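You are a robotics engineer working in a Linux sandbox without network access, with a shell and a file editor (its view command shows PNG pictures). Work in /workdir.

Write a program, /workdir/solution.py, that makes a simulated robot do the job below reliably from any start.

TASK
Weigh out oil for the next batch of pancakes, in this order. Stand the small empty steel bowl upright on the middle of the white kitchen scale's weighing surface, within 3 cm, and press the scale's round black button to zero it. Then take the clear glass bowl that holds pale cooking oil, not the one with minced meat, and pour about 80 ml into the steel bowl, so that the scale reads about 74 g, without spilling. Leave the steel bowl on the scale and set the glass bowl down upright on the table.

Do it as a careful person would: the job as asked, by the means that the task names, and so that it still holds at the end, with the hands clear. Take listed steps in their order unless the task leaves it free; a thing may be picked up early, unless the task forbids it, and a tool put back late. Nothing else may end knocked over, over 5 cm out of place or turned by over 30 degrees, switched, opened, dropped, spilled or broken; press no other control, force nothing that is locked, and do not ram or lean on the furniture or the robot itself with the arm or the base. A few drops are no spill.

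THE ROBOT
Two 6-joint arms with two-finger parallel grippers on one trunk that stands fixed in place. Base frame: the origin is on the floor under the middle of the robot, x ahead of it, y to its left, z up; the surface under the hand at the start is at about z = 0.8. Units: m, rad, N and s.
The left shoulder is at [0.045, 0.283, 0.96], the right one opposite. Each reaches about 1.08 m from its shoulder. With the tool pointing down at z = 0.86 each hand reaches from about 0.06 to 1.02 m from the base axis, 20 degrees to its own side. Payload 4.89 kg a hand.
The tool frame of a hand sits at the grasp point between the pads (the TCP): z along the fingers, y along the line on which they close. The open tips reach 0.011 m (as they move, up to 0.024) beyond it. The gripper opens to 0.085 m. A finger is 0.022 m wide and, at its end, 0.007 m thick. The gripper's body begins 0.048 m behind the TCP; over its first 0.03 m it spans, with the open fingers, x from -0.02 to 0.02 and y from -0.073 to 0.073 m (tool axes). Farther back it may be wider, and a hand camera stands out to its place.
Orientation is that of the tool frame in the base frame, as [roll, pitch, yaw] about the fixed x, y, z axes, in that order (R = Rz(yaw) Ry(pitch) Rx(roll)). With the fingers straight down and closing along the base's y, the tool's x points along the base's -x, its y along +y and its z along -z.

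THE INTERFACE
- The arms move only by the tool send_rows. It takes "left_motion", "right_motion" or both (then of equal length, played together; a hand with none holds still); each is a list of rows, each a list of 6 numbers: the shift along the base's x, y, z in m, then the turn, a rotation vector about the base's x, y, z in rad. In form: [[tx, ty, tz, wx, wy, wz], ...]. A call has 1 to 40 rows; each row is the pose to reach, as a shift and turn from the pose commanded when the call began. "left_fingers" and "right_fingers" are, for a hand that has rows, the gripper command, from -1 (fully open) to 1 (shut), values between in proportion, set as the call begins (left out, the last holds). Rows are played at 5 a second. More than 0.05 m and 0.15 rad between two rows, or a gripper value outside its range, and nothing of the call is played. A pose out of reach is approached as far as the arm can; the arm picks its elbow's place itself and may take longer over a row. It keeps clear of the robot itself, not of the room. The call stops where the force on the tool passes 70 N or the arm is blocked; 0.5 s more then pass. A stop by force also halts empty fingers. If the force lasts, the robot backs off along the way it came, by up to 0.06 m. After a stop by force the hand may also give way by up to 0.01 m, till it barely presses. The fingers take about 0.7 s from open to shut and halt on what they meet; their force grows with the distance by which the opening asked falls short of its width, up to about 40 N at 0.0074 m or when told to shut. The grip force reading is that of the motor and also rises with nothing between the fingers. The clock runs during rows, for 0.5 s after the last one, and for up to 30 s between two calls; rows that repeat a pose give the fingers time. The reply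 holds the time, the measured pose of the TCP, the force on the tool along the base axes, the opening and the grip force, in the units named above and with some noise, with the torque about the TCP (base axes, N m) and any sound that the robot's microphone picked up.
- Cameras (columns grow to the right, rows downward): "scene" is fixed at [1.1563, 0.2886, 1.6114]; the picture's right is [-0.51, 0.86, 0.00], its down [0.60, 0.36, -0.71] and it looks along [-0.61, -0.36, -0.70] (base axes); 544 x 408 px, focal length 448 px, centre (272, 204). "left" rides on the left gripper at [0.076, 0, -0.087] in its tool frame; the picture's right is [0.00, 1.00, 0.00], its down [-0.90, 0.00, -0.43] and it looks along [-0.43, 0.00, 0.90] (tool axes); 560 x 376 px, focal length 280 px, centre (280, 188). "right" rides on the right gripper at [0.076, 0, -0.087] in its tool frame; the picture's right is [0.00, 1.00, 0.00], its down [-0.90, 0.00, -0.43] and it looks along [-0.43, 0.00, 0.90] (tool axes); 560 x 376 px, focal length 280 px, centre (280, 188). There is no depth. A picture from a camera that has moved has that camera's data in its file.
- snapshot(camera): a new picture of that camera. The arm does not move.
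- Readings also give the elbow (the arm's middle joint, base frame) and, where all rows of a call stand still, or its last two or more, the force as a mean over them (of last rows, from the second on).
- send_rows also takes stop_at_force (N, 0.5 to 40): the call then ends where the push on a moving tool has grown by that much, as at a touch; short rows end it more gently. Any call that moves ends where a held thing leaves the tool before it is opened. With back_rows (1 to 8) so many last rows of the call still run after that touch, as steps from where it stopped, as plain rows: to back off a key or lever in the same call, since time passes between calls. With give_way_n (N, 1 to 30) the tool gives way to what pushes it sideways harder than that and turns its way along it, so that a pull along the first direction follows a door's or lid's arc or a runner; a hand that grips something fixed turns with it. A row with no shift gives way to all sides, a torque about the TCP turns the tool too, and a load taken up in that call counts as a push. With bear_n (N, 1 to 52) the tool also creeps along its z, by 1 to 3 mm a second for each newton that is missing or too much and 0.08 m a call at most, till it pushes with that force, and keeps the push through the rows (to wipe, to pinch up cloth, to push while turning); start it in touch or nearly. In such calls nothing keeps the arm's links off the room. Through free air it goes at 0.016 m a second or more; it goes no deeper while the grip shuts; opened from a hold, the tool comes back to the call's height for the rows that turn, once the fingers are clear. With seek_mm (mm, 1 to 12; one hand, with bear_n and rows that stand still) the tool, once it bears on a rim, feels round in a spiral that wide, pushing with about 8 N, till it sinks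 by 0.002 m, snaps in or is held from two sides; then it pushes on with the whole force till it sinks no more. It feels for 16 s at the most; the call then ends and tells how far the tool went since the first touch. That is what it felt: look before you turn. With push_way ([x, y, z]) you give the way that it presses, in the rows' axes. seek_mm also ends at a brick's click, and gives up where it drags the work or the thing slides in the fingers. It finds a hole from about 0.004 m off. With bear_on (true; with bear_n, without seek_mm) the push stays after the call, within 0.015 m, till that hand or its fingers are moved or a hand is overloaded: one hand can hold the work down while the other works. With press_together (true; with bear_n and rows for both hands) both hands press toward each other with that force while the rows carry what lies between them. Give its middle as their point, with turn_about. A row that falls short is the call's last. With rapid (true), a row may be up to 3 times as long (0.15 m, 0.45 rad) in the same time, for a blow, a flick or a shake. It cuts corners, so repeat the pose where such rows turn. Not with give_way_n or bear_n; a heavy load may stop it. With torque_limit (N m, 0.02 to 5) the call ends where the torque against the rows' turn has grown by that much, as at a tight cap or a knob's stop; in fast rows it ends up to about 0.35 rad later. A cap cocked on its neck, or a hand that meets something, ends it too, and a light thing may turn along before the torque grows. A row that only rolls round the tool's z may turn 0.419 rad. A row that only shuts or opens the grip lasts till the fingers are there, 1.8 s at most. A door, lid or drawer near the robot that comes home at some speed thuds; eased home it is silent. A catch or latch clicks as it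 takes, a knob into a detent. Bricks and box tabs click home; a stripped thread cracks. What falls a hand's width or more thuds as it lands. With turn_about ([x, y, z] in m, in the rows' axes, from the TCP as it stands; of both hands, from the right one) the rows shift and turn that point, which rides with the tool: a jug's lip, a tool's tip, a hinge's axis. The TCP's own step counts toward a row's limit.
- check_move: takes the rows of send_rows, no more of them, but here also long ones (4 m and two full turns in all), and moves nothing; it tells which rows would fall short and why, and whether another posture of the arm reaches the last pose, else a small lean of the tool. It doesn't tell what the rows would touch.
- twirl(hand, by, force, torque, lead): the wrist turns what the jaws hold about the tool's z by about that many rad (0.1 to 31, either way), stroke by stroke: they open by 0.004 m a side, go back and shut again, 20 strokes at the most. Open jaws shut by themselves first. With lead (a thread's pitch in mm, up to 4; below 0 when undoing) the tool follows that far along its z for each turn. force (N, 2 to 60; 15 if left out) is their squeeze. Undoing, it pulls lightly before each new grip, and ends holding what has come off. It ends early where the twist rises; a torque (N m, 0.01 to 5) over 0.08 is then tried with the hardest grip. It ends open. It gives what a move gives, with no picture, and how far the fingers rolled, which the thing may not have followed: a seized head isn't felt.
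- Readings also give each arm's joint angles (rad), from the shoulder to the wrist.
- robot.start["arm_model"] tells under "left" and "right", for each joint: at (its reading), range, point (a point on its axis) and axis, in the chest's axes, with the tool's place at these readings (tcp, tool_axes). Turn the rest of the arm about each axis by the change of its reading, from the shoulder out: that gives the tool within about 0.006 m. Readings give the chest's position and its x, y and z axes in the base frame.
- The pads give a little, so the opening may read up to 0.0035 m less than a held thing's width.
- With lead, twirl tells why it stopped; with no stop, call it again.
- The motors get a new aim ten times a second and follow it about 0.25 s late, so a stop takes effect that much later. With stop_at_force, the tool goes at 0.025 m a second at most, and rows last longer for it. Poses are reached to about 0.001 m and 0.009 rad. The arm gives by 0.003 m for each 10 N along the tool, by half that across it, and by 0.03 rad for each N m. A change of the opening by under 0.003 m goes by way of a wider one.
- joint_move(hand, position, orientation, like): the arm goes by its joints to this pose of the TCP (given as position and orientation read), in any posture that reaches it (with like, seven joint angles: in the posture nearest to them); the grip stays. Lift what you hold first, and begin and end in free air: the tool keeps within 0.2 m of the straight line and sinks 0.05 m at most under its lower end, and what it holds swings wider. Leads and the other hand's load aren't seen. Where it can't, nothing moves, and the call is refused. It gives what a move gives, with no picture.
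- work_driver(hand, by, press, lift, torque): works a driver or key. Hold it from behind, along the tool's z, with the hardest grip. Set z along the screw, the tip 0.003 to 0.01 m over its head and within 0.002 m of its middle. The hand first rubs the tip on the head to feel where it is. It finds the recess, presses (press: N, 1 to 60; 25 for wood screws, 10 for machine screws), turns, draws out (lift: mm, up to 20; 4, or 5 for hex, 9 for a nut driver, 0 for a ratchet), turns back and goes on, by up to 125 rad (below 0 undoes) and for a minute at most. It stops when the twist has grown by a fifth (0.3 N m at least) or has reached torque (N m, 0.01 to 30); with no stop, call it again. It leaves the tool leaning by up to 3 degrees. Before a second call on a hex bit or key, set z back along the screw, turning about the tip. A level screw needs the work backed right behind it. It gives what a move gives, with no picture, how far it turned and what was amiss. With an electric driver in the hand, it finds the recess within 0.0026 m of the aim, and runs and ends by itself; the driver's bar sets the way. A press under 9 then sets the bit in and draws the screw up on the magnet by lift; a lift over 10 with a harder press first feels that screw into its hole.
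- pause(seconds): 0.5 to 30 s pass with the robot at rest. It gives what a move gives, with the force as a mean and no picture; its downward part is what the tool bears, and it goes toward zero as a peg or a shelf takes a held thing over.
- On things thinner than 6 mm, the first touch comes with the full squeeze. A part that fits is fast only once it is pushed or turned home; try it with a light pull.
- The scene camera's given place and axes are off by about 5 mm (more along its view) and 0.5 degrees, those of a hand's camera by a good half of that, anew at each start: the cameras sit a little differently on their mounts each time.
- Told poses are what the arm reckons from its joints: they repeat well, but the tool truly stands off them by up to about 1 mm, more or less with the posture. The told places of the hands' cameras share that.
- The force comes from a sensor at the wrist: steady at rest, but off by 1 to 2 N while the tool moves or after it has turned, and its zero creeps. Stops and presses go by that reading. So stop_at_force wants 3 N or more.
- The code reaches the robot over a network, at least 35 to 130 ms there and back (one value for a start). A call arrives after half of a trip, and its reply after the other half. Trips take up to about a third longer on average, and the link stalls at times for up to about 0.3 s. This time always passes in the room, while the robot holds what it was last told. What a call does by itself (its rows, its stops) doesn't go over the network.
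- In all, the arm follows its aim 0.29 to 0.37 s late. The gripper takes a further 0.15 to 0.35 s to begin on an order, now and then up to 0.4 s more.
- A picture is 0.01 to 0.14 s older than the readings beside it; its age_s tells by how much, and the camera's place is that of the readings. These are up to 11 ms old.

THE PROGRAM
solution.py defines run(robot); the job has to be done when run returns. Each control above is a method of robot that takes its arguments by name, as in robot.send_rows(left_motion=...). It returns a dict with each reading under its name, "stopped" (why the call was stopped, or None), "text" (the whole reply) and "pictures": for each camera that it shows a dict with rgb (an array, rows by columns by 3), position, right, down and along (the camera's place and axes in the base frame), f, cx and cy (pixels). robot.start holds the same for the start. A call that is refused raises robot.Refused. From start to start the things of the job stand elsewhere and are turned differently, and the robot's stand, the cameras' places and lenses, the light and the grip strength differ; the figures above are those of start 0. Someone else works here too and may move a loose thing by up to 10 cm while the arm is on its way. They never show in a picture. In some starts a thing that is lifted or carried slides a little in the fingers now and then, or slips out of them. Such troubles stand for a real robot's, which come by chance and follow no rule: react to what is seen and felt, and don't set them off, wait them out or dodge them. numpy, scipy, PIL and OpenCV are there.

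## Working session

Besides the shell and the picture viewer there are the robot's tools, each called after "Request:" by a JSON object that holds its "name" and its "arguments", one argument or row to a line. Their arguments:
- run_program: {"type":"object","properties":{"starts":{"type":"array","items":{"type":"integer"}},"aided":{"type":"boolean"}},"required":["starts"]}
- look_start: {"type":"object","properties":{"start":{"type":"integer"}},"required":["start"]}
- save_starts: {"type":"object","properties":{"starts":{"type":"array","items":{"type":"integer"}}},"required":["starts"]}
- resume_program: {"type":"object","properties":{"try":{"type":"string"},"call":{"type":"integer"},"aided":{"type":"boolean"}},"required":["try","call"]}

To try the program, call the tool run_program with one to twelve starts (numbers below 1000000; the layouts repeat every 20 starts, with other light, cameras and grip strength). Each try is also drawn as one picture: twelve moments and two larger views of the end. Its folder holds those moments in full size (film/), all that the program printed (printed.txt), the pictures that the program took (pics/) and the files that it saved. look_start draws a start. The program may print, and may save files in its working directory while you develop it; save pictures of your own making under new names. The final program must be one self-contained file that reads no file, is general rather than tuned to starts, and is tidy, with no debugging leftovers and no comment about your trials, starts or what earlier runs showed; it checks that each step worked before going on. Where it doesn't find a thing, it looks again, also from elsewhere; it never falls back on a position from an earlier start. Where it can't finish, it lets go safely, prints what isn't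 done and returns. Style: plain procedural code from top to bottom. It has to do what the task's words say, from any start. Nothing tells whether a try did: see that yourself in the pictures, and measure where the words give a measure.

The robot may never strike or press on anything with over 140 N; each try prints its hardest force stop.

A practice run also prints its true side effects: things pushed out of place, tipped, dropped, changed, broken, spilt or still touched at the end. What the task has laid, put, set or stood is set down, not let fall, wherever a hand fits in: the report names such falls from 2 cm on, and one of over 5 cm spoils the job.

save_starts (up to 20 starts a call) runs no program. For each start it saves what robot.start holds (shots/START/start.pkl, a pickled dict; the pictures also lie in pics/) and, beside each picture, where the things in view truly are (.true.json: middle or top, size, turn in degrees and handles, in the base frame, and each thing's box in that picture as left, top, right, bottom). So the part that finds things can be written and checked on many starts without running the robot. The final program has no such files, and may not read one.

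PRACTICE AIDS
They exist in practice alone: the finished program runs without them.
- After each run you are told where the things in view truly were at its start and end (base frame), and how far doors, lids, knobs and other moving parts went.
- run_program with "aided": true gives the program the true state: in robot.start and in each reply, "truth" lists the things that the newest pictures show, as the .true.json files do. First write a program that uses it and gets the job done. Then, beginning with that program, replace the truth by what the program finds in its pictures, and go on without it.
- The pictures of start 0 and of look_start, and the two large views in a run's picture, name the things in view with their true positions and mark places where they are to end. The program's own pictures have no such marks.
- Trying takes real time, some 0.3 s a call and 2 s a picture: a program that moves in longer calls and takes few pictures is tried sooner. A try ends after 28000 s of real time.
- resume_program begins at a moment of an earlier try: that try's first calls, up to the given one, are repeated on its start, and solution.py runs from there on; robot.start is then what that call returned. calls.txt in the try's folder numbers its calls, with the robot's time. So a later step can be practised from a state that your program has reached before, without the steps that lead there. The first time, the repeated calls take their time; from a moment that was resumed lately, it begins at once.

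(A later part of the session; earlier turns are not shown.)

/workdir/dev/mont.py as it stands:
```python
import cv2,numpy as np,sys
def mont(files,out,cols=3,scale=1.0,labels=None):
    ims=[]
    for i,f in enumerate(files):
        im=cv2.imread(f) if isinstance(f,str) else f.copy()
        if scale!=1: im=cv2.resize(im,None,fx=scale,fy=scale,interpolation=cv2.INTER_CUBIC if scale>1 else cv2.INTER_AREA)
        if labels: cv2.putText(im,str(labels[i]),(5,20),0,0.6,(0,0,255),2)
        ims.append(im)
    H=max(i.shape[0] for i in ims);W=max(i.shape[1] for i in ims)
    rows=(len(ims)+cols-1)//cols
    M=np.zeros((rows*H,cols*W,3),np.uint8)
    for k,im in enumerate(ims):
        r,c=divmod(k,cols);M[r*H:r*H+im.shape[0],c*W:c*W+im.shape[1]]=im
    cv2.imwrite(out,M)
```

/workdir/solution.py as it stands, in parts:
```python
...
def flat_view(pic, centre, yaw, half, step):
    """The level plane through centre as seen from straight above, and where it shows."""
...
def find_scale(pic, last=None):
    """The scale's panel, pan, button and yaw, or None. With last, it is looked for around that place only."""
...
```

Request:
{"name": "run_program", "arguments": {
  "starts": [110,111,112,113,114,115,116,117,118,119]
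}}

```text
start 110: the program ran to its end; ended at 204 s after 106 calls; force stops 0; side effects: none; picture: runs/016_start110/film.png
truly, at the start (base frame, m): steel bowl middle [0.422, 0.209, 0.83], turned 60.0 degrees; kitchen scale pan top [0.508, -0.05, 0.818], turned -90.0 degrees; kitchen scale tare button middle [0.404, -0.105, 0.819], slid to -0.0 (shut 0.0, open 0.002); oil bowl middle [0.789, 0.029, 0.831], turned -90.0 degrees; front steel table top [0.793, -0.35, 0.8], turned -90.0 degrees; egg middle [0.658, 0.288, 0.824], turned -103.0 degrees; egg tray middle [0.655, 0.315, 0.811], turned -90.0 degrees; egg middle [0.658, 0.358, 0.824], turned -103.0 degrees; kitchen scale middle [0.49, -0.05, 0.809], turned -90.0 degrees; folded pancake middle [0.695, -0.218, 0.827]; mint leaf middle [0.743, -0.224, 0.834], turned 167.0 degrees; wooden pestle middle [0.888, 0.116, 0.934], turned -126.0 degrees; folded pancake middle [0.703, -0.16, 0.825]; mint leaf middle [0.755, -0.258, 0.829], turned -14.0 degrees; herb leaf middle [0.759, -0.262, 0.828], turned -83.0 degrees; herb leaf middle [0.781, -0.264, 0.829], turned -49.0 degrees
truly, at the end (base frame, m): steel bowl middle [0.511, -0.05, 0.848], turned 58.0 degrees; kitchen scale pan top [0.508, -0.05, 0.818], turned -90.0 degrees; kitchen scale tare button middle [0.404, -0.105, 0.819], slid to -0.0 (shut 0.0, open 0.002); oil bowl middle [0.793, 0.032, 0.831], turned -84.0 degrees; front steel table top [0.793, -0.35, 0.8], turned -90.0 degrees; wooden pestle middle [0.888, 0.116, 0.934], turned -126.0 degrees; turmeric jar lid middle [0.907, -0.026, 0.876], turned -76.0 degrees; wooden mortar middle [0.919, 0.083, 0.855], turned -90.0 degrees; turmeric jar middle [0.907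, -0.026, 0.841], turned -76.0 degrees; folded pancake middle [0.804, -0.123, 0.827]; folded pancake middle [0.74, -0.136, 0.824]; pork bowl middle [0.859, 0.252, 0.828], turned -90.0 degrees; salt jar lid middle [1.009, 0.035, 0.876], turned -48.0 degrees; egg middle [0.658, 0.288, 0.824], turned -103.0 degrees; folded pancake middle [0.703, -0.16, 0.825]; salt jar middle [1.009, 0.035, 0.841], turned -48.0 degrees
truly, parts that move: kitchen scale tare button slides from 0 (shut) to 2 (open) mm: -0 at the start, -0 to 1.4 on the way, -0 at the end
The steel bowl is no longer seen where it was; looking again.
The scale reads 72 g and the oil bowl stands on the table.

start 111: the program ran to its end; ended at 213 s after 107 calls; force stops 0; side effects: none; picture: runs/016_start111/film.png
truly, at the start (base frame, m): steel bowl middle [0.398, 0.334, 0.83], turned 164.0 degrees; kitchen scale pan top [0.508, 0.0, 0.818], turned -90.0 degrees; kitchen scale tare button middle [0.404, -0.055, 0.819], slid to -0.0 (shut 0.0, open 0.002); oil bowl middle [0.789, 0.079, 0.831], turned -90.0 degrees; front steel table top [0.794, -0.3, 0.8], turned -90.0 degrees; folded pancake middle [0.695, -0.168, 0.827]; folded pancake middle [0.703, -0.11, 0.825]; mint leaf middle [0.743, -0.174, 0.834], turned 167.0 degrees; kitchen scale middle [0.49, 0.0, 0.809], turned -90.0 degrees; mint leaf middle [0.755, -0.208, 0.829], turned -14.0 degrees; herb leaf middle [0.759, -0.212, 0.828], turned -83.0 degrees; folded pancake middle [0.74, -0.085, 0.824]; speckled plate middle [0.737, -0.13, 0.813], turned -90.0 degrees; perilla leaf middle [0.782, -0.186, 0.828], turned -17.0 degrees; herb leaf middle [0.782, -0.213, 0.829], turned -49.0 degrees; perilla leaf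 middle [0.78, -0.155, 0.824], turned 37.0 degrees
truly, at the end (base frame, m): steel bowl middle [0.51, 0.0, 0.848], turned 161.0 degrees; kitchen scale pan top [0.508, 0.0, 0.818], turned -90.0 degrees; kitchen scale tare button middle [0.404, -0.055, 0.819], slid to -0.0 (shut 0.0, open 0.002); oil bowl middle [0.792, 0.081, 0.831], turned -88.0 degrees; front steel table top [0.794, -0.3, 0.8], turned -90.0 degrees; wooden pestle middle [0.888, 0.166, 0.934], turned -126.0 degrees; turmeric jar lid middle [0.907, 0.024, 0.876], turned -76.0 degrees; wooden mortar middle [0.919, 0.133, 0.855], turned -90.0 degrees; turmeric jar middle [0.907, 0.024, 0.841], turned -76.0 degrees; folded pancake middle [0.804, -0.073, 0.827]; folded pancake middle [0.74, -0.085, 0.824]; pork bowl middle [0.859, 0.302, 0.828], turned -90.0 degrees; salt jar lid middle [1.009, 0.085, 0.876], turned -48.0 degrees; egg middle [0.658, 0.338, 0.824], turned -103.0 degrees; folded pancake middle [0.703, -0.11, 0.825]; salt jar middle [1.009, 0.085, 0.841], turned -48.0 degrees
truly, parts that move: kitchen scale tare button slides from 0 (shut) to 2 (open) mm: -0 at the start, -0 to 1.5 on the way, -0 at the end
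The steel bowl is no longer seen where it was; looking again.
The scale reads 72 g and the oil bowl stands on the table.

start 112: the program ran to its end; ended at 227 s after 107 calls; force stops 0; side effects: none; picture: runs/016_start112/film.png
truly, at the start (base frame, m): steel bowl middle [0.515, 0.382, 0.83], turned 29.0 degrees; kitchen scale pan top [0.558, -0.05, 0.818], turned -90.0 degrees; kitchen scale tare button middle [0.454, -0.105, 0.819], slid to -0.0 (shut 0.0, open 0.002); oil bowl middle [0.839, 0.029, 0.831], turned -90.0 degrees; front steel table top [0.844, -0.35, 0.8], turned -90.0 degrees; egg middle [0.708, 0.358, 0.824], turned -103.0 degrees; egg middle [0.708, 0.288, 0.824], turned -103.0 degrees; egg tray middle [0.705, 0.315, 0.811], turned -90.0 degrees; kitchen scale middle [0.54, -0.05, 0.809], turned -90.0 degrees; side plate middle [0.765, 0.525, 0.822], turned -88.0 degrees; side plate middle [0.765, 0.525, 0.816], turned -69.0 degrees; side plate middle [0.765, 0.525, 0.81], turned -113.0 degrees; wooden pestle middle [0.938, 0.116, 0.934], turned -126.0 degrees; pork bowl middle [0.909, 0.252, 0.828], turned -90.0 degrees
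truly, at the end (base frame, m): steel bowl middle [0.561, -0.049, 0.848], turned 29.0 degrees; kitchen scale pan top [0.558, -0.05, 0.818], turned -90.0 degrees; kitchen scale tare button middle [0.454, -0.105, 0.819], slid to -0.0 (shut 0.0, open 0.002); oil bowl middle [0.845, 0.032, 0.831], turned -85.0 degrees; front steel table top [0.844, -0.35, 0.8], turned -90.0 degrees; wooden pestle middle [0.938, 0.116, 0.934], turned -126.0 degrees; turmeric jar lid middle [0.957, -0.026, 0.876], turned -76.0 degrees; wooden mortar middle [0.969, 0.083, 0.855], turned -90.0 degrees; turmeric jar middle [0.957, -0.026, 0.841], turned -76.0 degrees; folded pancake middle [0.854, -0.123, 0.827]; folded pancake middle [0.79, -0.135, 0.824]; pork bowl middle [0.909, 0.252, 0.828], turned -90.0 degrees; salt jar lid middle [1.059, 0.035, 0.876], turned -48.0 degrees; egg middle [0.708, 0.288, 0.824], turned -103.0 degrees; folded pancake middle [0.753, -0.16, 0.825]; salt jar middle [1.059, 0.035, 0.841], turned -48.0 degrees
truly, parts that move: kitchen scale tare button slides from 0 (shut) to 2 (open) mm: -0 at the start, -0 to 1.5 on the way, -0 at the end
The scale reads 75 g and the oil bowl stands on the table.

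start 113: the program ran to its end; ended at 216 s after 105 calls; force stops 0; side effects: none; picture: runs/016_start113/film.png
truly, at the start (base frame, m): steel bowl middle [0.467, 0.376, 0.83], turned -82.0 degrees; kitchen scale pan top [0.508, 0.0, 0.818], turned -90.0 degrees; kitchen scale tare button middle [0.404, -0.055, 0.819], slid to -0.0 (shut 0.0, open 0.002); oil bowl middle [0.789, 0.079, 0.831], turned -90.0 degrees; front steel table top [0.793, -0.3, 0.8], turned -90.0 degrees; egg middle [0.658, 0.408, 0.824], turned -103.0 degrees; egg middle [0.658, 0.338, 0.824], turned -103.0 degrees; egg tray middle [0.655, 0.365, 0.811], turned -90.0 degrees; folded pancake middle [0.695, -0.168, 0.827]; folded pancake middle [0.703, -0.11, 0.825]; kitchen scale middle [0.49, 0.0, 0.809], turned -90.0 degrees; mint leaf middle [0.743, -0.174, 0.834], turned 167.0 degrees; folded pancake middle [0.74, -0.086, 0.824]; side plate middle [0.715, 0.575, 0.822], turned -88.0 degrees; mint leaf middle [0.755, -0.208, 0.829], turned -14.0 degrees; speckled plate middle [0.737, -0.13, 0.813], turned -90.0 degrees
truly, at the end (base frame, m): steel bowl middle [0.507, 0.002, 0.848], turned -79.0 degrees; kitchen scale pan top [0.508, 0.0, 0.818], turned -90.0 degrees; kitchen scale tare button middle [0.404, -0.055, 0.819], slid to -0.0 (shut 0.0, open 0.002); oil bowl middle [0.791, 0.081, 0.831], turned -84.0 degrees; front steel table top [0.793, -0.3, 0.8], turned -90.0 degrees; wooden pestle middle [0.888, 0.166, 0.934], turned -126.0 degrees; turmeric jar lid middle [0.907, 0.024, 0.876], turned -76.0 degrees; wooden mortar middle [0.919, 0.133, 0.855], turned -90.0 degrees; turmeric jar middle [0.907, 0.024, 0.841], turned -76.0 degrees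; folded pancake middle [0.804, -0.073, 0.827]; folded pancake middle [0.74, -0.086, 0.824]; pork bowl middle [0.859, 0.302, 0.828], turned -90.0 degrees; salt jar lid middle [1.009, 0.085, 0.876], turned -48.0 degrees; egg middle [0.658, 0.338, 0.824], turned -103.0 degrees; folded pancake middle [0.703, -0.11, 0.825]; salt jar middle [1.009, 0.085, 0.841], turned -48.0 degrees
truly, parts that move: kitchen scale tare button slides from 0 (shut) to 2 (open) mm: -0 at the start, -0 to 1.6 on the way, -0 at the end
The scale reads 72 g and the oil bowl stands on the table.

start 114: the program ran to its end; ended at 262 s after 139 calls; force stops 0; side effects: none; picture: runs/016_start114/film.png
truly, at the start (base frame, m): steel bowl middle [0.435, 0.432, 0.83], turned 83.0 degrees; kitchen scale pan top [0.508, 0.0, 0.818], turned -90.0 degrees; kitchen scale tare button middle [0.404, -0.055, 0.819], slid to -0.0 (shut 0.0, open 0.002); oil bowl middle [0.789, 0.079, 0.831], turned -90.0 degrees; front steel table top [0.793, -0.3, 0.8], turned -90.0 degrees; kitchen scale middle [0.49, 0.0, 0.809], turned -90.0 degrees; egg middle [0.658, 0.338, 0.824], turned -103.0 degrees; egg middle [0.658, 0.408, 0.824], turned -103.0 degrees; egg tray middle [0.655, 0.365, 0.811], turned -90.0 degrees; folded pancake middle [0.703, -0.11, 0.825]; folded pancake middle [0.695, -0.168, 0.827]
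truly, at the end (base frame, m): steel bowl middle [0.508, 0.004, 0.848], turned 99.0 degrees; kitchen scale pan top [0.508, 0.0, 0.818], turned -90.0 degrees; kitchen scale tare button middle [0.404, -0.055, 0.819], slid to -0.0 (shut 0.0, open 0.002); oil bowl middle [0.793, 0.079, 0.831], turned -84.0 degrees; front steel table top [0.793, -0.3, 0.8], turned -90.0 degrees; wooden pestle middle [0.888, 0.166, 0.934], turned -126.0 degrees; turmeric jar lid middle [0.907, 0.024, 0.876], turned -76.0 degrees; wooden mortar middle [0.919, 0.133, 0.855], turned -90.0 degrees; turmeric jar middle [0.907, 0.024, 0.841], turned -76.0 degrees; folded pancake middle [0.804, -0.073, 0.827]; folded pancake middle [0.74, -0.086, 0.824]; pork bowl middle [0.859, 0.302, 0.828], turned -90.0 degrees; salt jar lid middle [1.009, 0.085, 0.876], turned -48.0 degrees; egg middle [0.658, 0.338, 0.824], turned -103.0 degrees; folded pancake middle [0.703, -0.11, 0.825]; speckled plate middle [0.737, -0.13, 0.813], turned -90.0 degrees
truly, parts that move: kitchen scale tare button slides from 0 (shut) to 2 (open) mm: -0 at the start, -0 to 1.5 on the way, -0 at the end
The steel bowl has left the hand; looking for it.
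The steel bowl is not on the middle of the pan; taking it again.
The steel bowl has left the hand; looking for it.
The steel bowl is not on the middle of the pan; taking it again.
The scale reads 72 g and the oil bowl stands on the table.

start 115: the program ran to its end; ended at 204 s after 100 calls; force stops 0; side effects: none; picture: runs/016_start115/film.png
truly, at the start (base frame, m): steel bowl middle [0.433, 0.346, 0.83], turned -82.0 degrees; kitchen scale pan top [0.508, 0.0, 0.818], turned -90.0 degrees; kitchen scale tare button middle [0.404, -0.055, 0.819], slid to -0.0 (shut 0.0, open 0.002); oil bowl middle [0.789, 0.079, 0.831], turned -90.0 degrees; front steel table top [0.793, -0.3, 0.8], turned -90.0 degrees; folded pancake middle [0.695, -0.168, 0.827]; mint leaf middle [0.743, -0.174, 0.834], turned 167.0 degrees; folded pancake middle [0.703, -0.11, 0.825]; mint leaf middle [0.755, -0.208, 0.829], turned -14.0 degrees; herb leaf middle [0.759, -0.212, 0.828], turned -83.0 degrees; herb leaf middle [0.781, -0.214, 0.829], turned -49.0 degrees; speckled plate middle [0.737, -0.13, 0.813], turned -90.0 degrees; perilla leaf middle [0.782, -0.186, 0.828], turned -17.0 degrees; folded pancake middle [0.74, -0.086, 0.824]; perilla leaf middle [0.78, -0.155, 0.824], turned 37.0 degrees; egg middle [0.658, 0.338, 0.824], turned -103.0 degrees
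truly, at the end (base frame, m): steel bowl middle [0.509, 0.0, 0.848], turned -79.0 degrees; kitchen scale pan top [0.508, 0.0, 0.818], turned -90.0 degrees; kitchen scale tare button middle [0.404, -0.055, 0.819], slid to -0.0 (shut 0.0, open 0.002); oil bowl middle [0.792, 0.079, 0.831], turned -84.0 degrees; front steel table top [0.793, -0.3, 0.8], turned -90.0 degrees; wooden pestle middle [0.888, 0.166, 0.934], turned -126.0 degrees; turmeric jar lid middle [0.907, 0.024, 0.876], turned -76.0 degrees; wooden mortar middle [0.919, 0.133, 0.855], turned -90.0 degrees; turmeric jar middle [0.907, 0.024, 0.841], turned -76.0 degrees; folded pancake middle [0.804, -0.073, 0.827]; folded pancake middle [0.74, -0.086, 0.824]; pork bowl middle [0.859, 0.302, 0.828], turned -90.0 degrees; salt jar lid middle [1.009, 0.085, 0.876], turned -48.0 degrees; egg middle [0.658, 0.338, 0.824], turned -103.0 degrees; folded pancake middle [0.703, -0.11, 0.825]; salt jar middle [1.009, 0.085, 0.841], turned -48.0 degrees
truly, parts that move: kitchen scale tare button slides from 0 (shut) to 2 (open) mm: -0 at the start, -0 to 1.5 on the way, -0 at the end
The scale reads 73 g and the oil bowl stands on the table.

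start 116: the program ran to its end; ended at 201 s after 101 calls; force stops 0; side effects: none; picture: runs/016_start116/film.png
truly, at the start (base frame, m): steel bowl middle [0.462, 0.184, 0.83], turned 175.0 degrees; kitchen scale pan top [0.508, 0.0, 0.818], turned -90.0 degrees; kitchen scale tare button middle [0.404, -0.055, 0.819], slid to -0.0 (shut 0.0, open 0.002); oil bowl middle [0.637, 0.182, 0.831], turned -13.0 degrees; front steel table top [0.793, -0.3, 0.8], turned -90.0 degrees; egg middle [0.658, 0.338, 0.824], turned -103.0 degrees; egg middle [0.658, 0.408, 0.824], turned -103.0 degrees; egg tray middle [0.655, 0.365, 0.811], turned -90.0 degrees; folded pancake middle [0.695, -0.168, 0.827]; folded pancake middle [0.703, -0.11, 0.825]; mint leaf middle [0.743, -0.174, 0.834], turned 167.0 degrees; mint leaf middle [0.755, -0.208, 0.829], turned -14.0 degrees; herb leaf middle [0.759, -0.212, 0.828], turned -83.0 degrees; rice bowl middle [0.665, -0.43, 0.827], turned -90.0 degrees; kitchen scale middle [0.49, 0.0, 0.809], turned -90.0 degrees; wooden pestle middle [0.888, 0.166, 0.934], turned -126.0 degrees
truly, at the end (base frame, m): steel bowl middle [0.511, 0.008, 0.848], turned 179.0 degrees; kitchen scale pan top [0.508, 0.0, 0.818], turned -90.0 degrees; kitchen scale tare button middle [0.404, -0.055, 0.819], slid to -0.0 (shut 0.0, open 0.002); oil bowl middle [0.639, 0.182, 0.831], turned -12.0 degrees; front steel table top [0.793, -0.3, 0.8], turned -90.0 degrees; egg middle [0.658, 0.338, 0.824], turned -103.0 degrees; egg tray middle [0.655, 0.365, 0.811], turned -90.0 degrees; egg middle [0.658, 0.408, 0.824], turned -103.0 degrees; wooden pestle middle [0.888, 0.166, 0.934], turned -126.0 degrees; kitchen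 scale middle [0.49, 0.0, 0.809], turned -90.0 degrees; pork bowl middle [0.859, 0.302, 0.828], turned -90.0 degrees; folded pancake middle [0.695, -0.168, 0.827]; wooden mortar middle [0.919, 0.133, 0.855], turned -90.0 degrees; folded pancake middle [0.703, -0.11, 0.825]; folded pancake middle [0.74, -0.086, 0.824]; turmeric jar lid middle [0.907, 0.024, 0.876], turned -76.0 degrees
truly, parts that move: kitchen scale tare button slides from 0 (shut) to 2 (open) mm: -0 at the start, -0 to 1.5 on the way, -0 at the end
The scale reads 73 g and the oil bowl stands on the table.

start 117: the program ran to its end; ended at 196 s after 97 calls; force stops 0; side effects: none; picture: runs/016_start117/film.png
truly, at the start (base frame, m): steel bowl middle [0.405, 0.273, 0.83], turned -134.0 degrees; kitchen scale pan top [0.508, 0.05, 0.818], turned -90.0 degrees; kitchen scale tare button middle [0.404, -0.005, 0.819], slid to -0.0 (shut 0.0, open 0.002); oil bowl middle [0.718, 0.185, 0.831], turned 87.0 degrees; front steel table top [0.794, -0.25, 0.8], turned -90.0 degrees; egg middle [0.658, 0.388, 0.824], turned -103.0 degrees; egg middle [0.658, 0.458, 0.824], turned -103.0 degrees; egg tray middle [0.655, 0.415, 0.811], turned -90.0 degrees; folded pancake middle [0.695, -0.118, 0.827]; folded pancake middle [0.703, -0.06, 0.825]; mint leaf middle [0.743, -0.124, 0.834], turned 167.0 degrees; mint leaf middle [0.755, -0.158, 0.829], turned -14.0 degrees; herb leaf middle [0.759, -0.162, 0.828], turned -83.0 degrees; kitchen scale middle [0.49, 0.05, 0.809], turned -90.0 degrees; speckled plate middle [0.737, -0.08, 0.813], turned -90.0 degrees; herb leaf middle [0.782, -0.163, 0.829], turned -49.0 degrees
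truly, at the end (base frame, m): steel bowl middle [0.51, 0.05, 0.848], turned -134.0 degrees; kitchen scale pan top [0.508, 0.05, 0.818], turned -90.0 degrees; kitchen scale tare button middle [0.404, -0.005, 0.819], slid to -0.0 (shut 0.0, open 0.002); oil bowl middle [0.723, 0.186, 0.831], turned 92.0 degrees; wooden pestle middle [0.888, 0.216, 0.934], turned -126.0 degrees; egg middle [0.658, 0.388, 0.824], turned -103.0 degrees; egg tray middle [0.655, 0.415, 0.811], turned -90.0 degrees; wooden mortar middle [0.919, 0.183, 0.855], turned -90.0 degrees; pork bowl middle [0.859, 0.352, 0.828], turned -90.0 degrees; egg middle [0.658, 0.458, 0.824], turned -103.0 degrees; turmeric jar lid middle [0.907, 0.074, 0.876], turned -76.0 degrees; kitchen scale middle [0.49, 0.05, 0.809], turned -90.0 degrees; folded pancake middle [0.74, -0.035, 0.824]; turmeric jar middle [0.907, 0.074, 0.841], turned -76.0 degrees; folded pancake middle [0.804, -0.023, 0.827]; folded pancake middle [0.703, -0.06, 0.825]
truly, parts that move: kitchen scale tare button slides from 0 (shut) to 2 (open) mm: -0 at the start, -0 to 1.5 on the way, -0 at the end
The scale reads 74 g and the oil bowl stands on the table.

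start 118: the program ran to its end; ended at 199 s after 97 calls; force stops 0; side effects: none; picture: runs/016_start118/film.png
truly, at the start (base frame, m): steel bowl middle [0.507, 0.3, 0.83], turned 19.0 degrees; kitchen scale pan top [0.508, 0.0, 0.818], turned -90.0 degrees; kitchen scale tare button middle [0.404, -0.055, 0.819], slid to -0.0 (shut 0.0, open 0.002); oil bowl middle [0.789, 0.079, 0.831], turned -90.0 degrees; front steel table top [0.794, -0.3, 0.8], turned -90.0 degrees; egg middle [0.658, 0.408, 0.824], turned -103.0 degrees; egg middle [0.658, 0.338, 0.824], turned -103.0 degrees; egg tray middle [0.655, 0.365, 0.811], turned -90.0 degrees; folded pancake middle [0.695, -0.168, 0.827]; folded pancake middle [0.703, -0.11, 0.825]; kitchen scale middle [0.49, 0.0, 0.809], turned -90.0 degrees; side plate middle [0.715, 0.575, 0.822], turned -88.0 degrees; side plate middle [0.715, 0.575, 0.816], turned -69.0 degrees; mint leaf middle [0.743, -0.174, 0.834], turned 167.0 degrees; side plate middle [0.715, 0.575, 0.81], turned -113.0 degrees; folded pancake middle [0.74, -0.085, 0.824]
truly, at the end (base frame, m): steel bowl middle [0.51, 0.001, 0.848], turned 19.0 degrees; kitchen scale pan top [0.508, 0.0, 0.818], turned -90.0 degrees; kitchen scale tare button middle [0.404, -0.055, 0.819], slid to -0.0 (shut 0.0, open 0.002); oil bowl middle [0.794, 0.083, 0.831], turned -85.0 degrees; front steel table top [0.794, -0.3, 0.8], turned -90.0 degrees; wooden pestle middle [0.888, 0.166, 0.934], turned -126.0 degrees; turmeric jar lid middle [0.907, 0.024, 0.876], turned -76.0 degrees; wooden mortar middle [0.919, 0.133, 0.855], turned -90.0 degrees; turmeric jar middle [0.907, 0.024, 0.841], turned -76.0 degrees; folded pancake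 middle [0.804, -0.073, 0.827]; folded pancake middle [0.74, -0.085, 0.824]; pork bowl middle [0.859, 0.302, 0.828], turned -90.0 degrees; salt jar lid middle [1.009, 0.085, 0.876], turned -48.0 degrees; egg middle [0.658, 0.338, 0.824], turned -103.0 degrees; folded pancake middle [0.703, -0.11, 0.825]; salt jar middle [1.009, 0.085, 0.841], turned -48.0 degrees
truly, parts that move: kitchen scale tare button slides from 0 (shut) to 2 (open) mm: -0 at the start, -0 to 1.5 on the way, -0 at the end
The scale reads 74 g and the oil bowl stands on the table.

start 119: the program ran to its end; ended at 206 s after 99 calls; force stops 0; side effects: none; picture: runs/016_start119/film.png
truly, at the start (base frame, m): steel bowl middle [0.524, 0.275, 0.83], turned 165.0 degrees; kitchen scale pan top [0.508, 0.0, 0.818], turned -90.0 degrees; kitchen scale tare button middle [0.404, -0.055, 0.819], slid to -0.0 (shut 0.0, open 0.002); oil bowl middle [0.705, 0.126, 0.831], turned 91.0 degrees; front steel table top [0.793, -0.3, 0.8], turned -90.0 degrees; folded pancake middle [0.695, -0.168, 0.827]; folded pancake middle [0.703, -0.11, 0.825]; mint leaf middle [0.743, -0.174, 0.834], turned 167.0 degrees; mint leaf middle [0.755, -0.208, 0.829], turned -14.0 degrees; kitchen scale middle [0.49, 0.0, 0.809], turned -90.0 degrees; herb leaf middle [0.759, -0.212, 0.828], turned -83.0 degrees; speckled plate middle [0.737, -0.13, 0.813], turned -90.0 degrees; egg middle [0.658, 0.338, 0.824], turned -103.0 degrees; folded pancake middle [0.74, -0.086, 0.824]; herb leaf middle [0.781, -0.214, 0.829], turned -49.0 degrees; perilla leaf middle [0.782, -0.186, 0.828], turned -17.0 degrees
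truly, at the end (base frame, m): steel bowl middle [0.506, 0.004, 0.848], turned 164.0 degrees; kitchen scale pan top [0.508, 0.0, 0.818], turned -90.0 degrees; kitchen scale tare button middle [0.404, -0.055, 0.819], slid to -0.0 (shut 0.0, open 0.002); oil bowl middle [0.708, 0.128, 0.831], turned 96.0 degrees; front steel table top [0.793, -0.3, 0.8], turned -90.0 degrees; wooden pestle middle [0.888, 0.166, 0.934], turned -126.0 degrees; egg middle [0.658, 0.338, 0.824], turned -103.0 degrees; egg tray middle [0.655, 0.365, 0.811], turned -90.0 degrees; wooden mortar middle [0.919, 0.133, 0.855], turned -90.0 degrees; egg middle [0.658, 0.408, 0.824], turned -103.0 degrees; pork bowl middle [0.859, 0.302, 0.828], turned -90.0 degrees; turmeric jar lid middle [0.907, 0.024, 0.876], turned -76.0 degrees; kitchen scale middle [0.49, 0.0, 0.809], turned -90.0 degrees; folded pancake middle [0.74, -0.086, 0.824]; folded pancake middle [0.804, -0.073, 0.827]; folded pancake middle [0.703, -0.11, 0.825]
truly, parts that move: kitchen scale tare button slides from 0 (shut) to 2 (open) mm: -0 at the start, -0 to 1.5 on the way, -0 at the end
The scale reads 72 g and the oil bowl stands on the table.
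```

```bash
cd /workdir && cat > dev/ends.py <<'EOF'
import sys,glob,json,os
import numpy as np, cv2
from PIL import Image
sys.path.insert(0,'/workdir')
import solution as S
def load(f):
    d=json.load(open(f[:-4]+'.json')); p={k:np.array(d[k],float) for k in ('position','right','down','along')}
    p.update(f=d['f'],cx=d['cx'],cy=d['cy'],rgb=np.array(Image.open(f).convert('RGB')),opening=0.085); return p
tiles=[]
for d in sorted(glob.glob('runs/'+sys.argv[1])):
    p=load(sorted(glob.glob(d+'/pics/*_right.png'))[-1])
    sc=S.find_scale(p)
    v,_=S.flat_view(p,sc['panel']+[0.075,0,0],0,(0.11,0.11),0.0007)
    v=np.ascontiguousarray(np.clip(v,0,255).astype(np.uint8))
    cv2.putText(v,os.path.basename(d)[4:],(4,16),0,0.55,(255,0,255),2); tiles.append(v)
while len(tiles)%5: tiles.append(tiles[0]*0)
Image.fromarray(np.vstack([np.hstack(tiles[i:i+5]) for i in range(0,len(tiles),5)])).save('out/ends.png')
EOF
cat runs/016_start110/pics/000_right.json | head -c 600; echo; python dev/ends.py '016_*' && python - <<'EOF'
import glob,sys,os
sys.path.insert(0,'/workdir/dev')
from mont import mont
fs=[]
for s in (110,111):
    fs+=sorted(glob.glob(f'/workdir/runs/016_start{s}/pics/*_left.png'))[1:7]
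mont(fs,'/workdir/out/m.png',4,0.6,[f.split('/')[-3][4:]+' '+os.path.basename(f)[:3] for f in fs])
EOF
```

```text
{"position": [0.4819, -0.2795, 1.2759], "right": [-0.0016, 1.0, -0.0013], "down": [0.9029, 0.0021, 0.4299], "along": [0.4299, -0.0004, -0.9029], "f": 279.6, "cx": 280.0, "cy": 188.0, "age_s": 0.09}
```

View /workdir/out/ends.png

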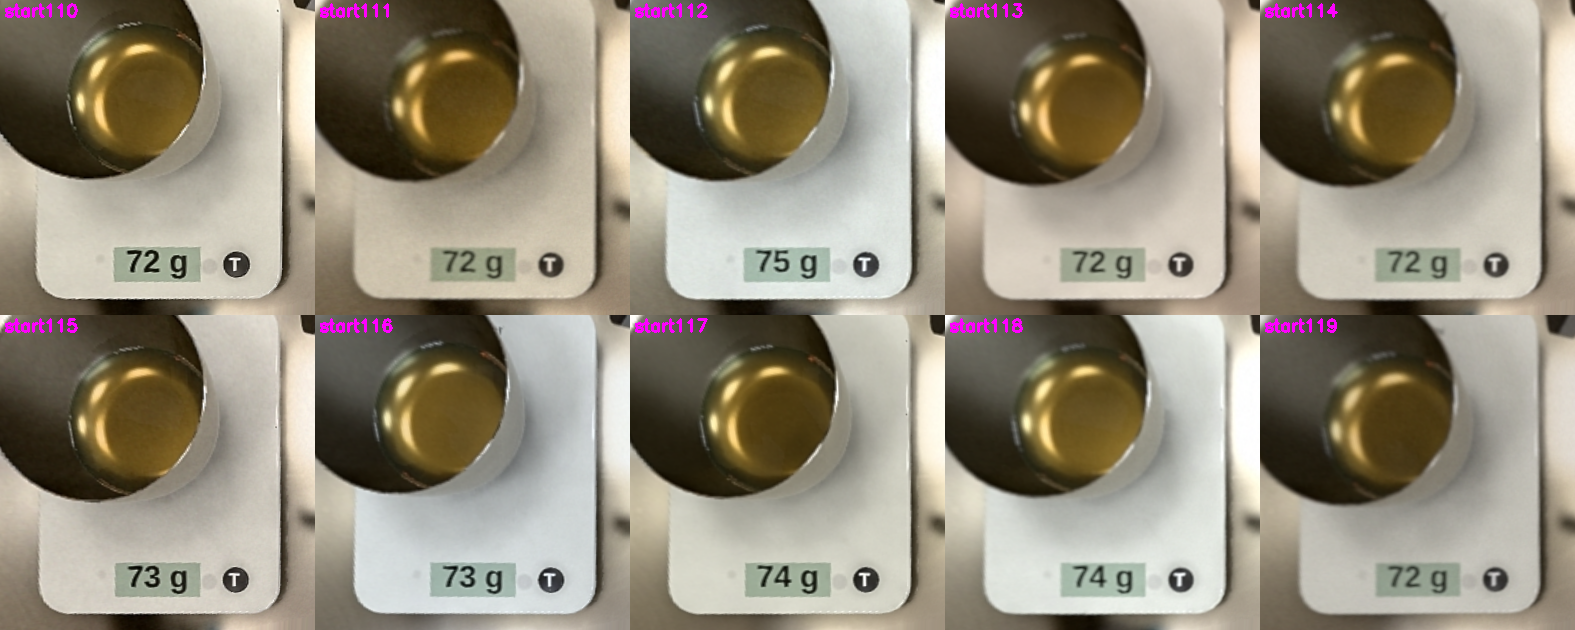

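View /workdir/out/m.png

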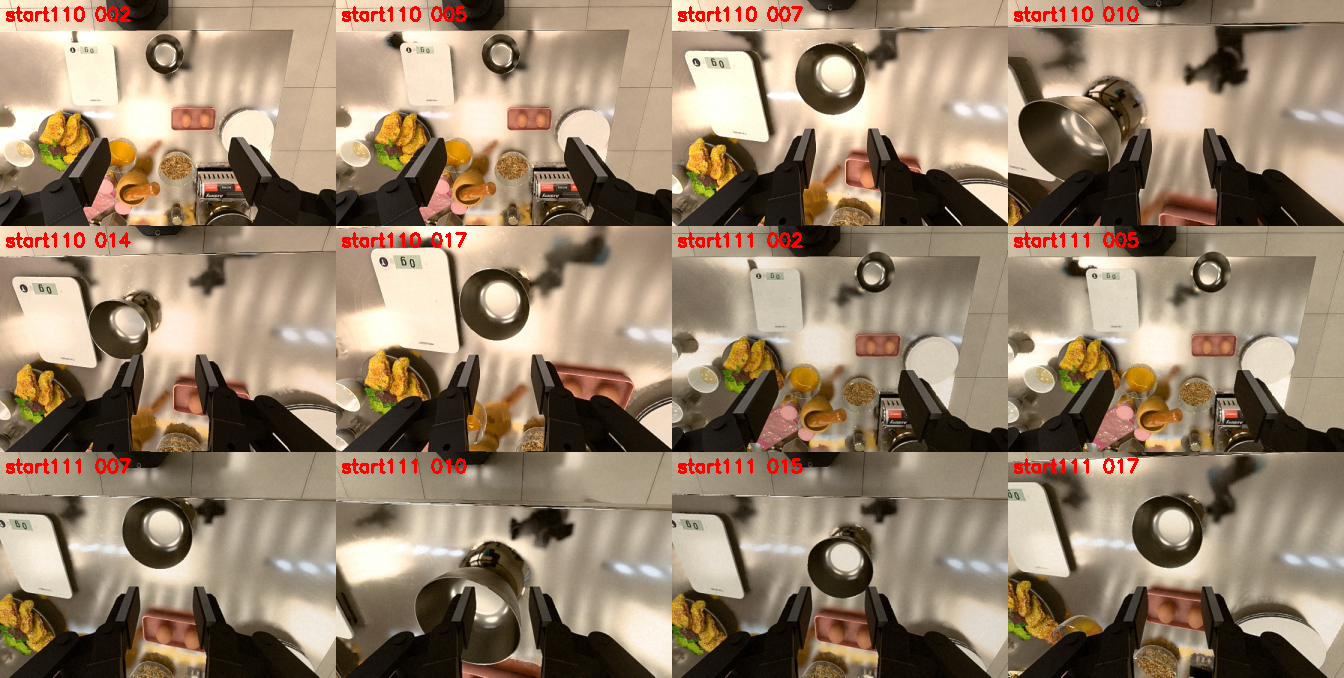

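View /workdir/runs/016_start114/film.png

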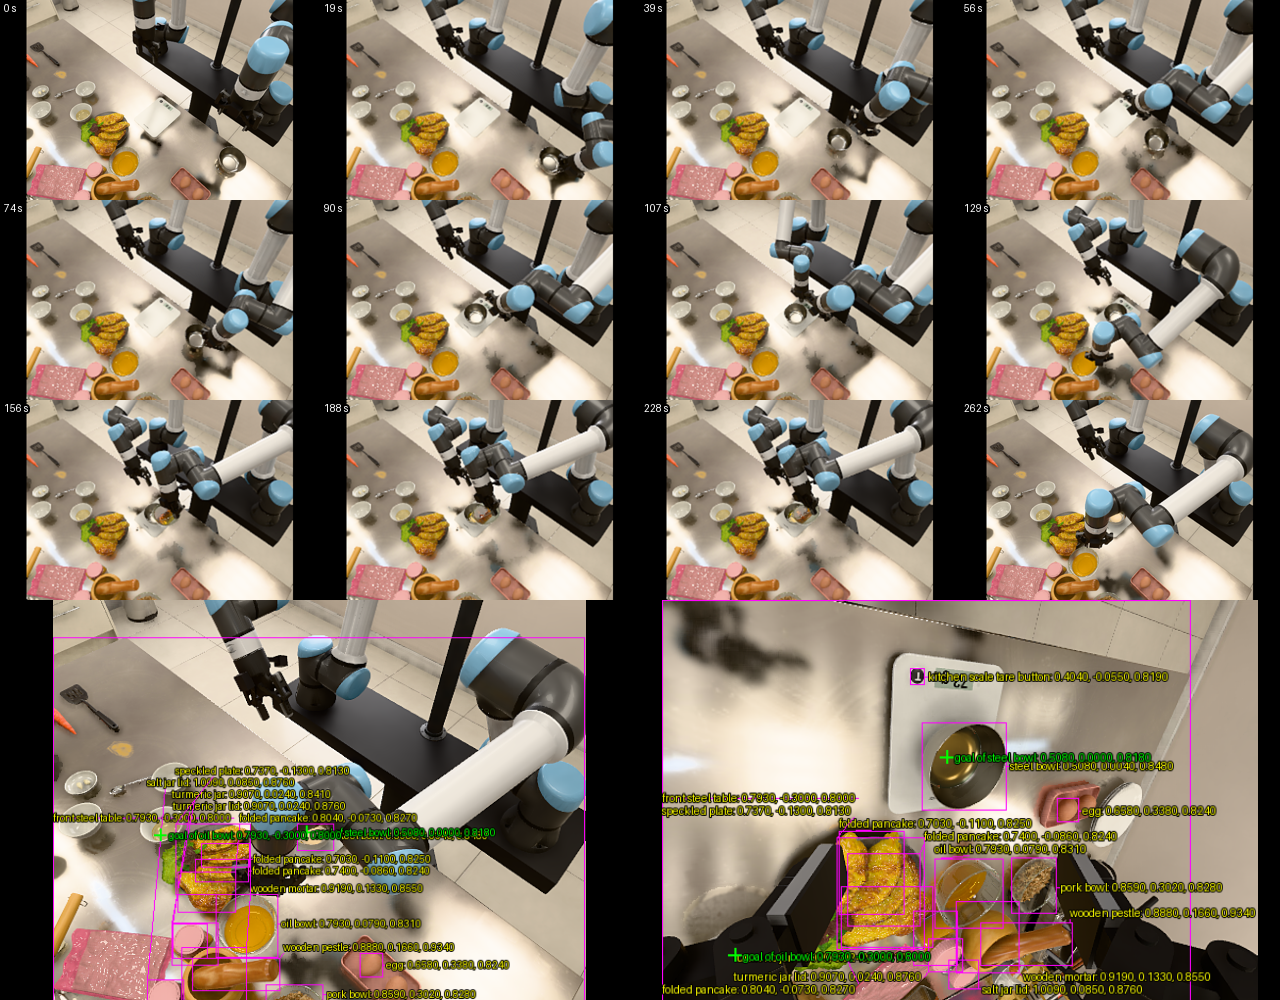

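```bash
cd /workdir && md5sum solution.py runs/016_start119/solution.py && grep -c -i -E 'truth|pickle|debug|open\(' solution.py
```

```text
757e7075953d84e842cf78d986f454bf  solution.py
757e7075953d84e842cf78d986f454bf  runs/016_start119/solution.py
0
```

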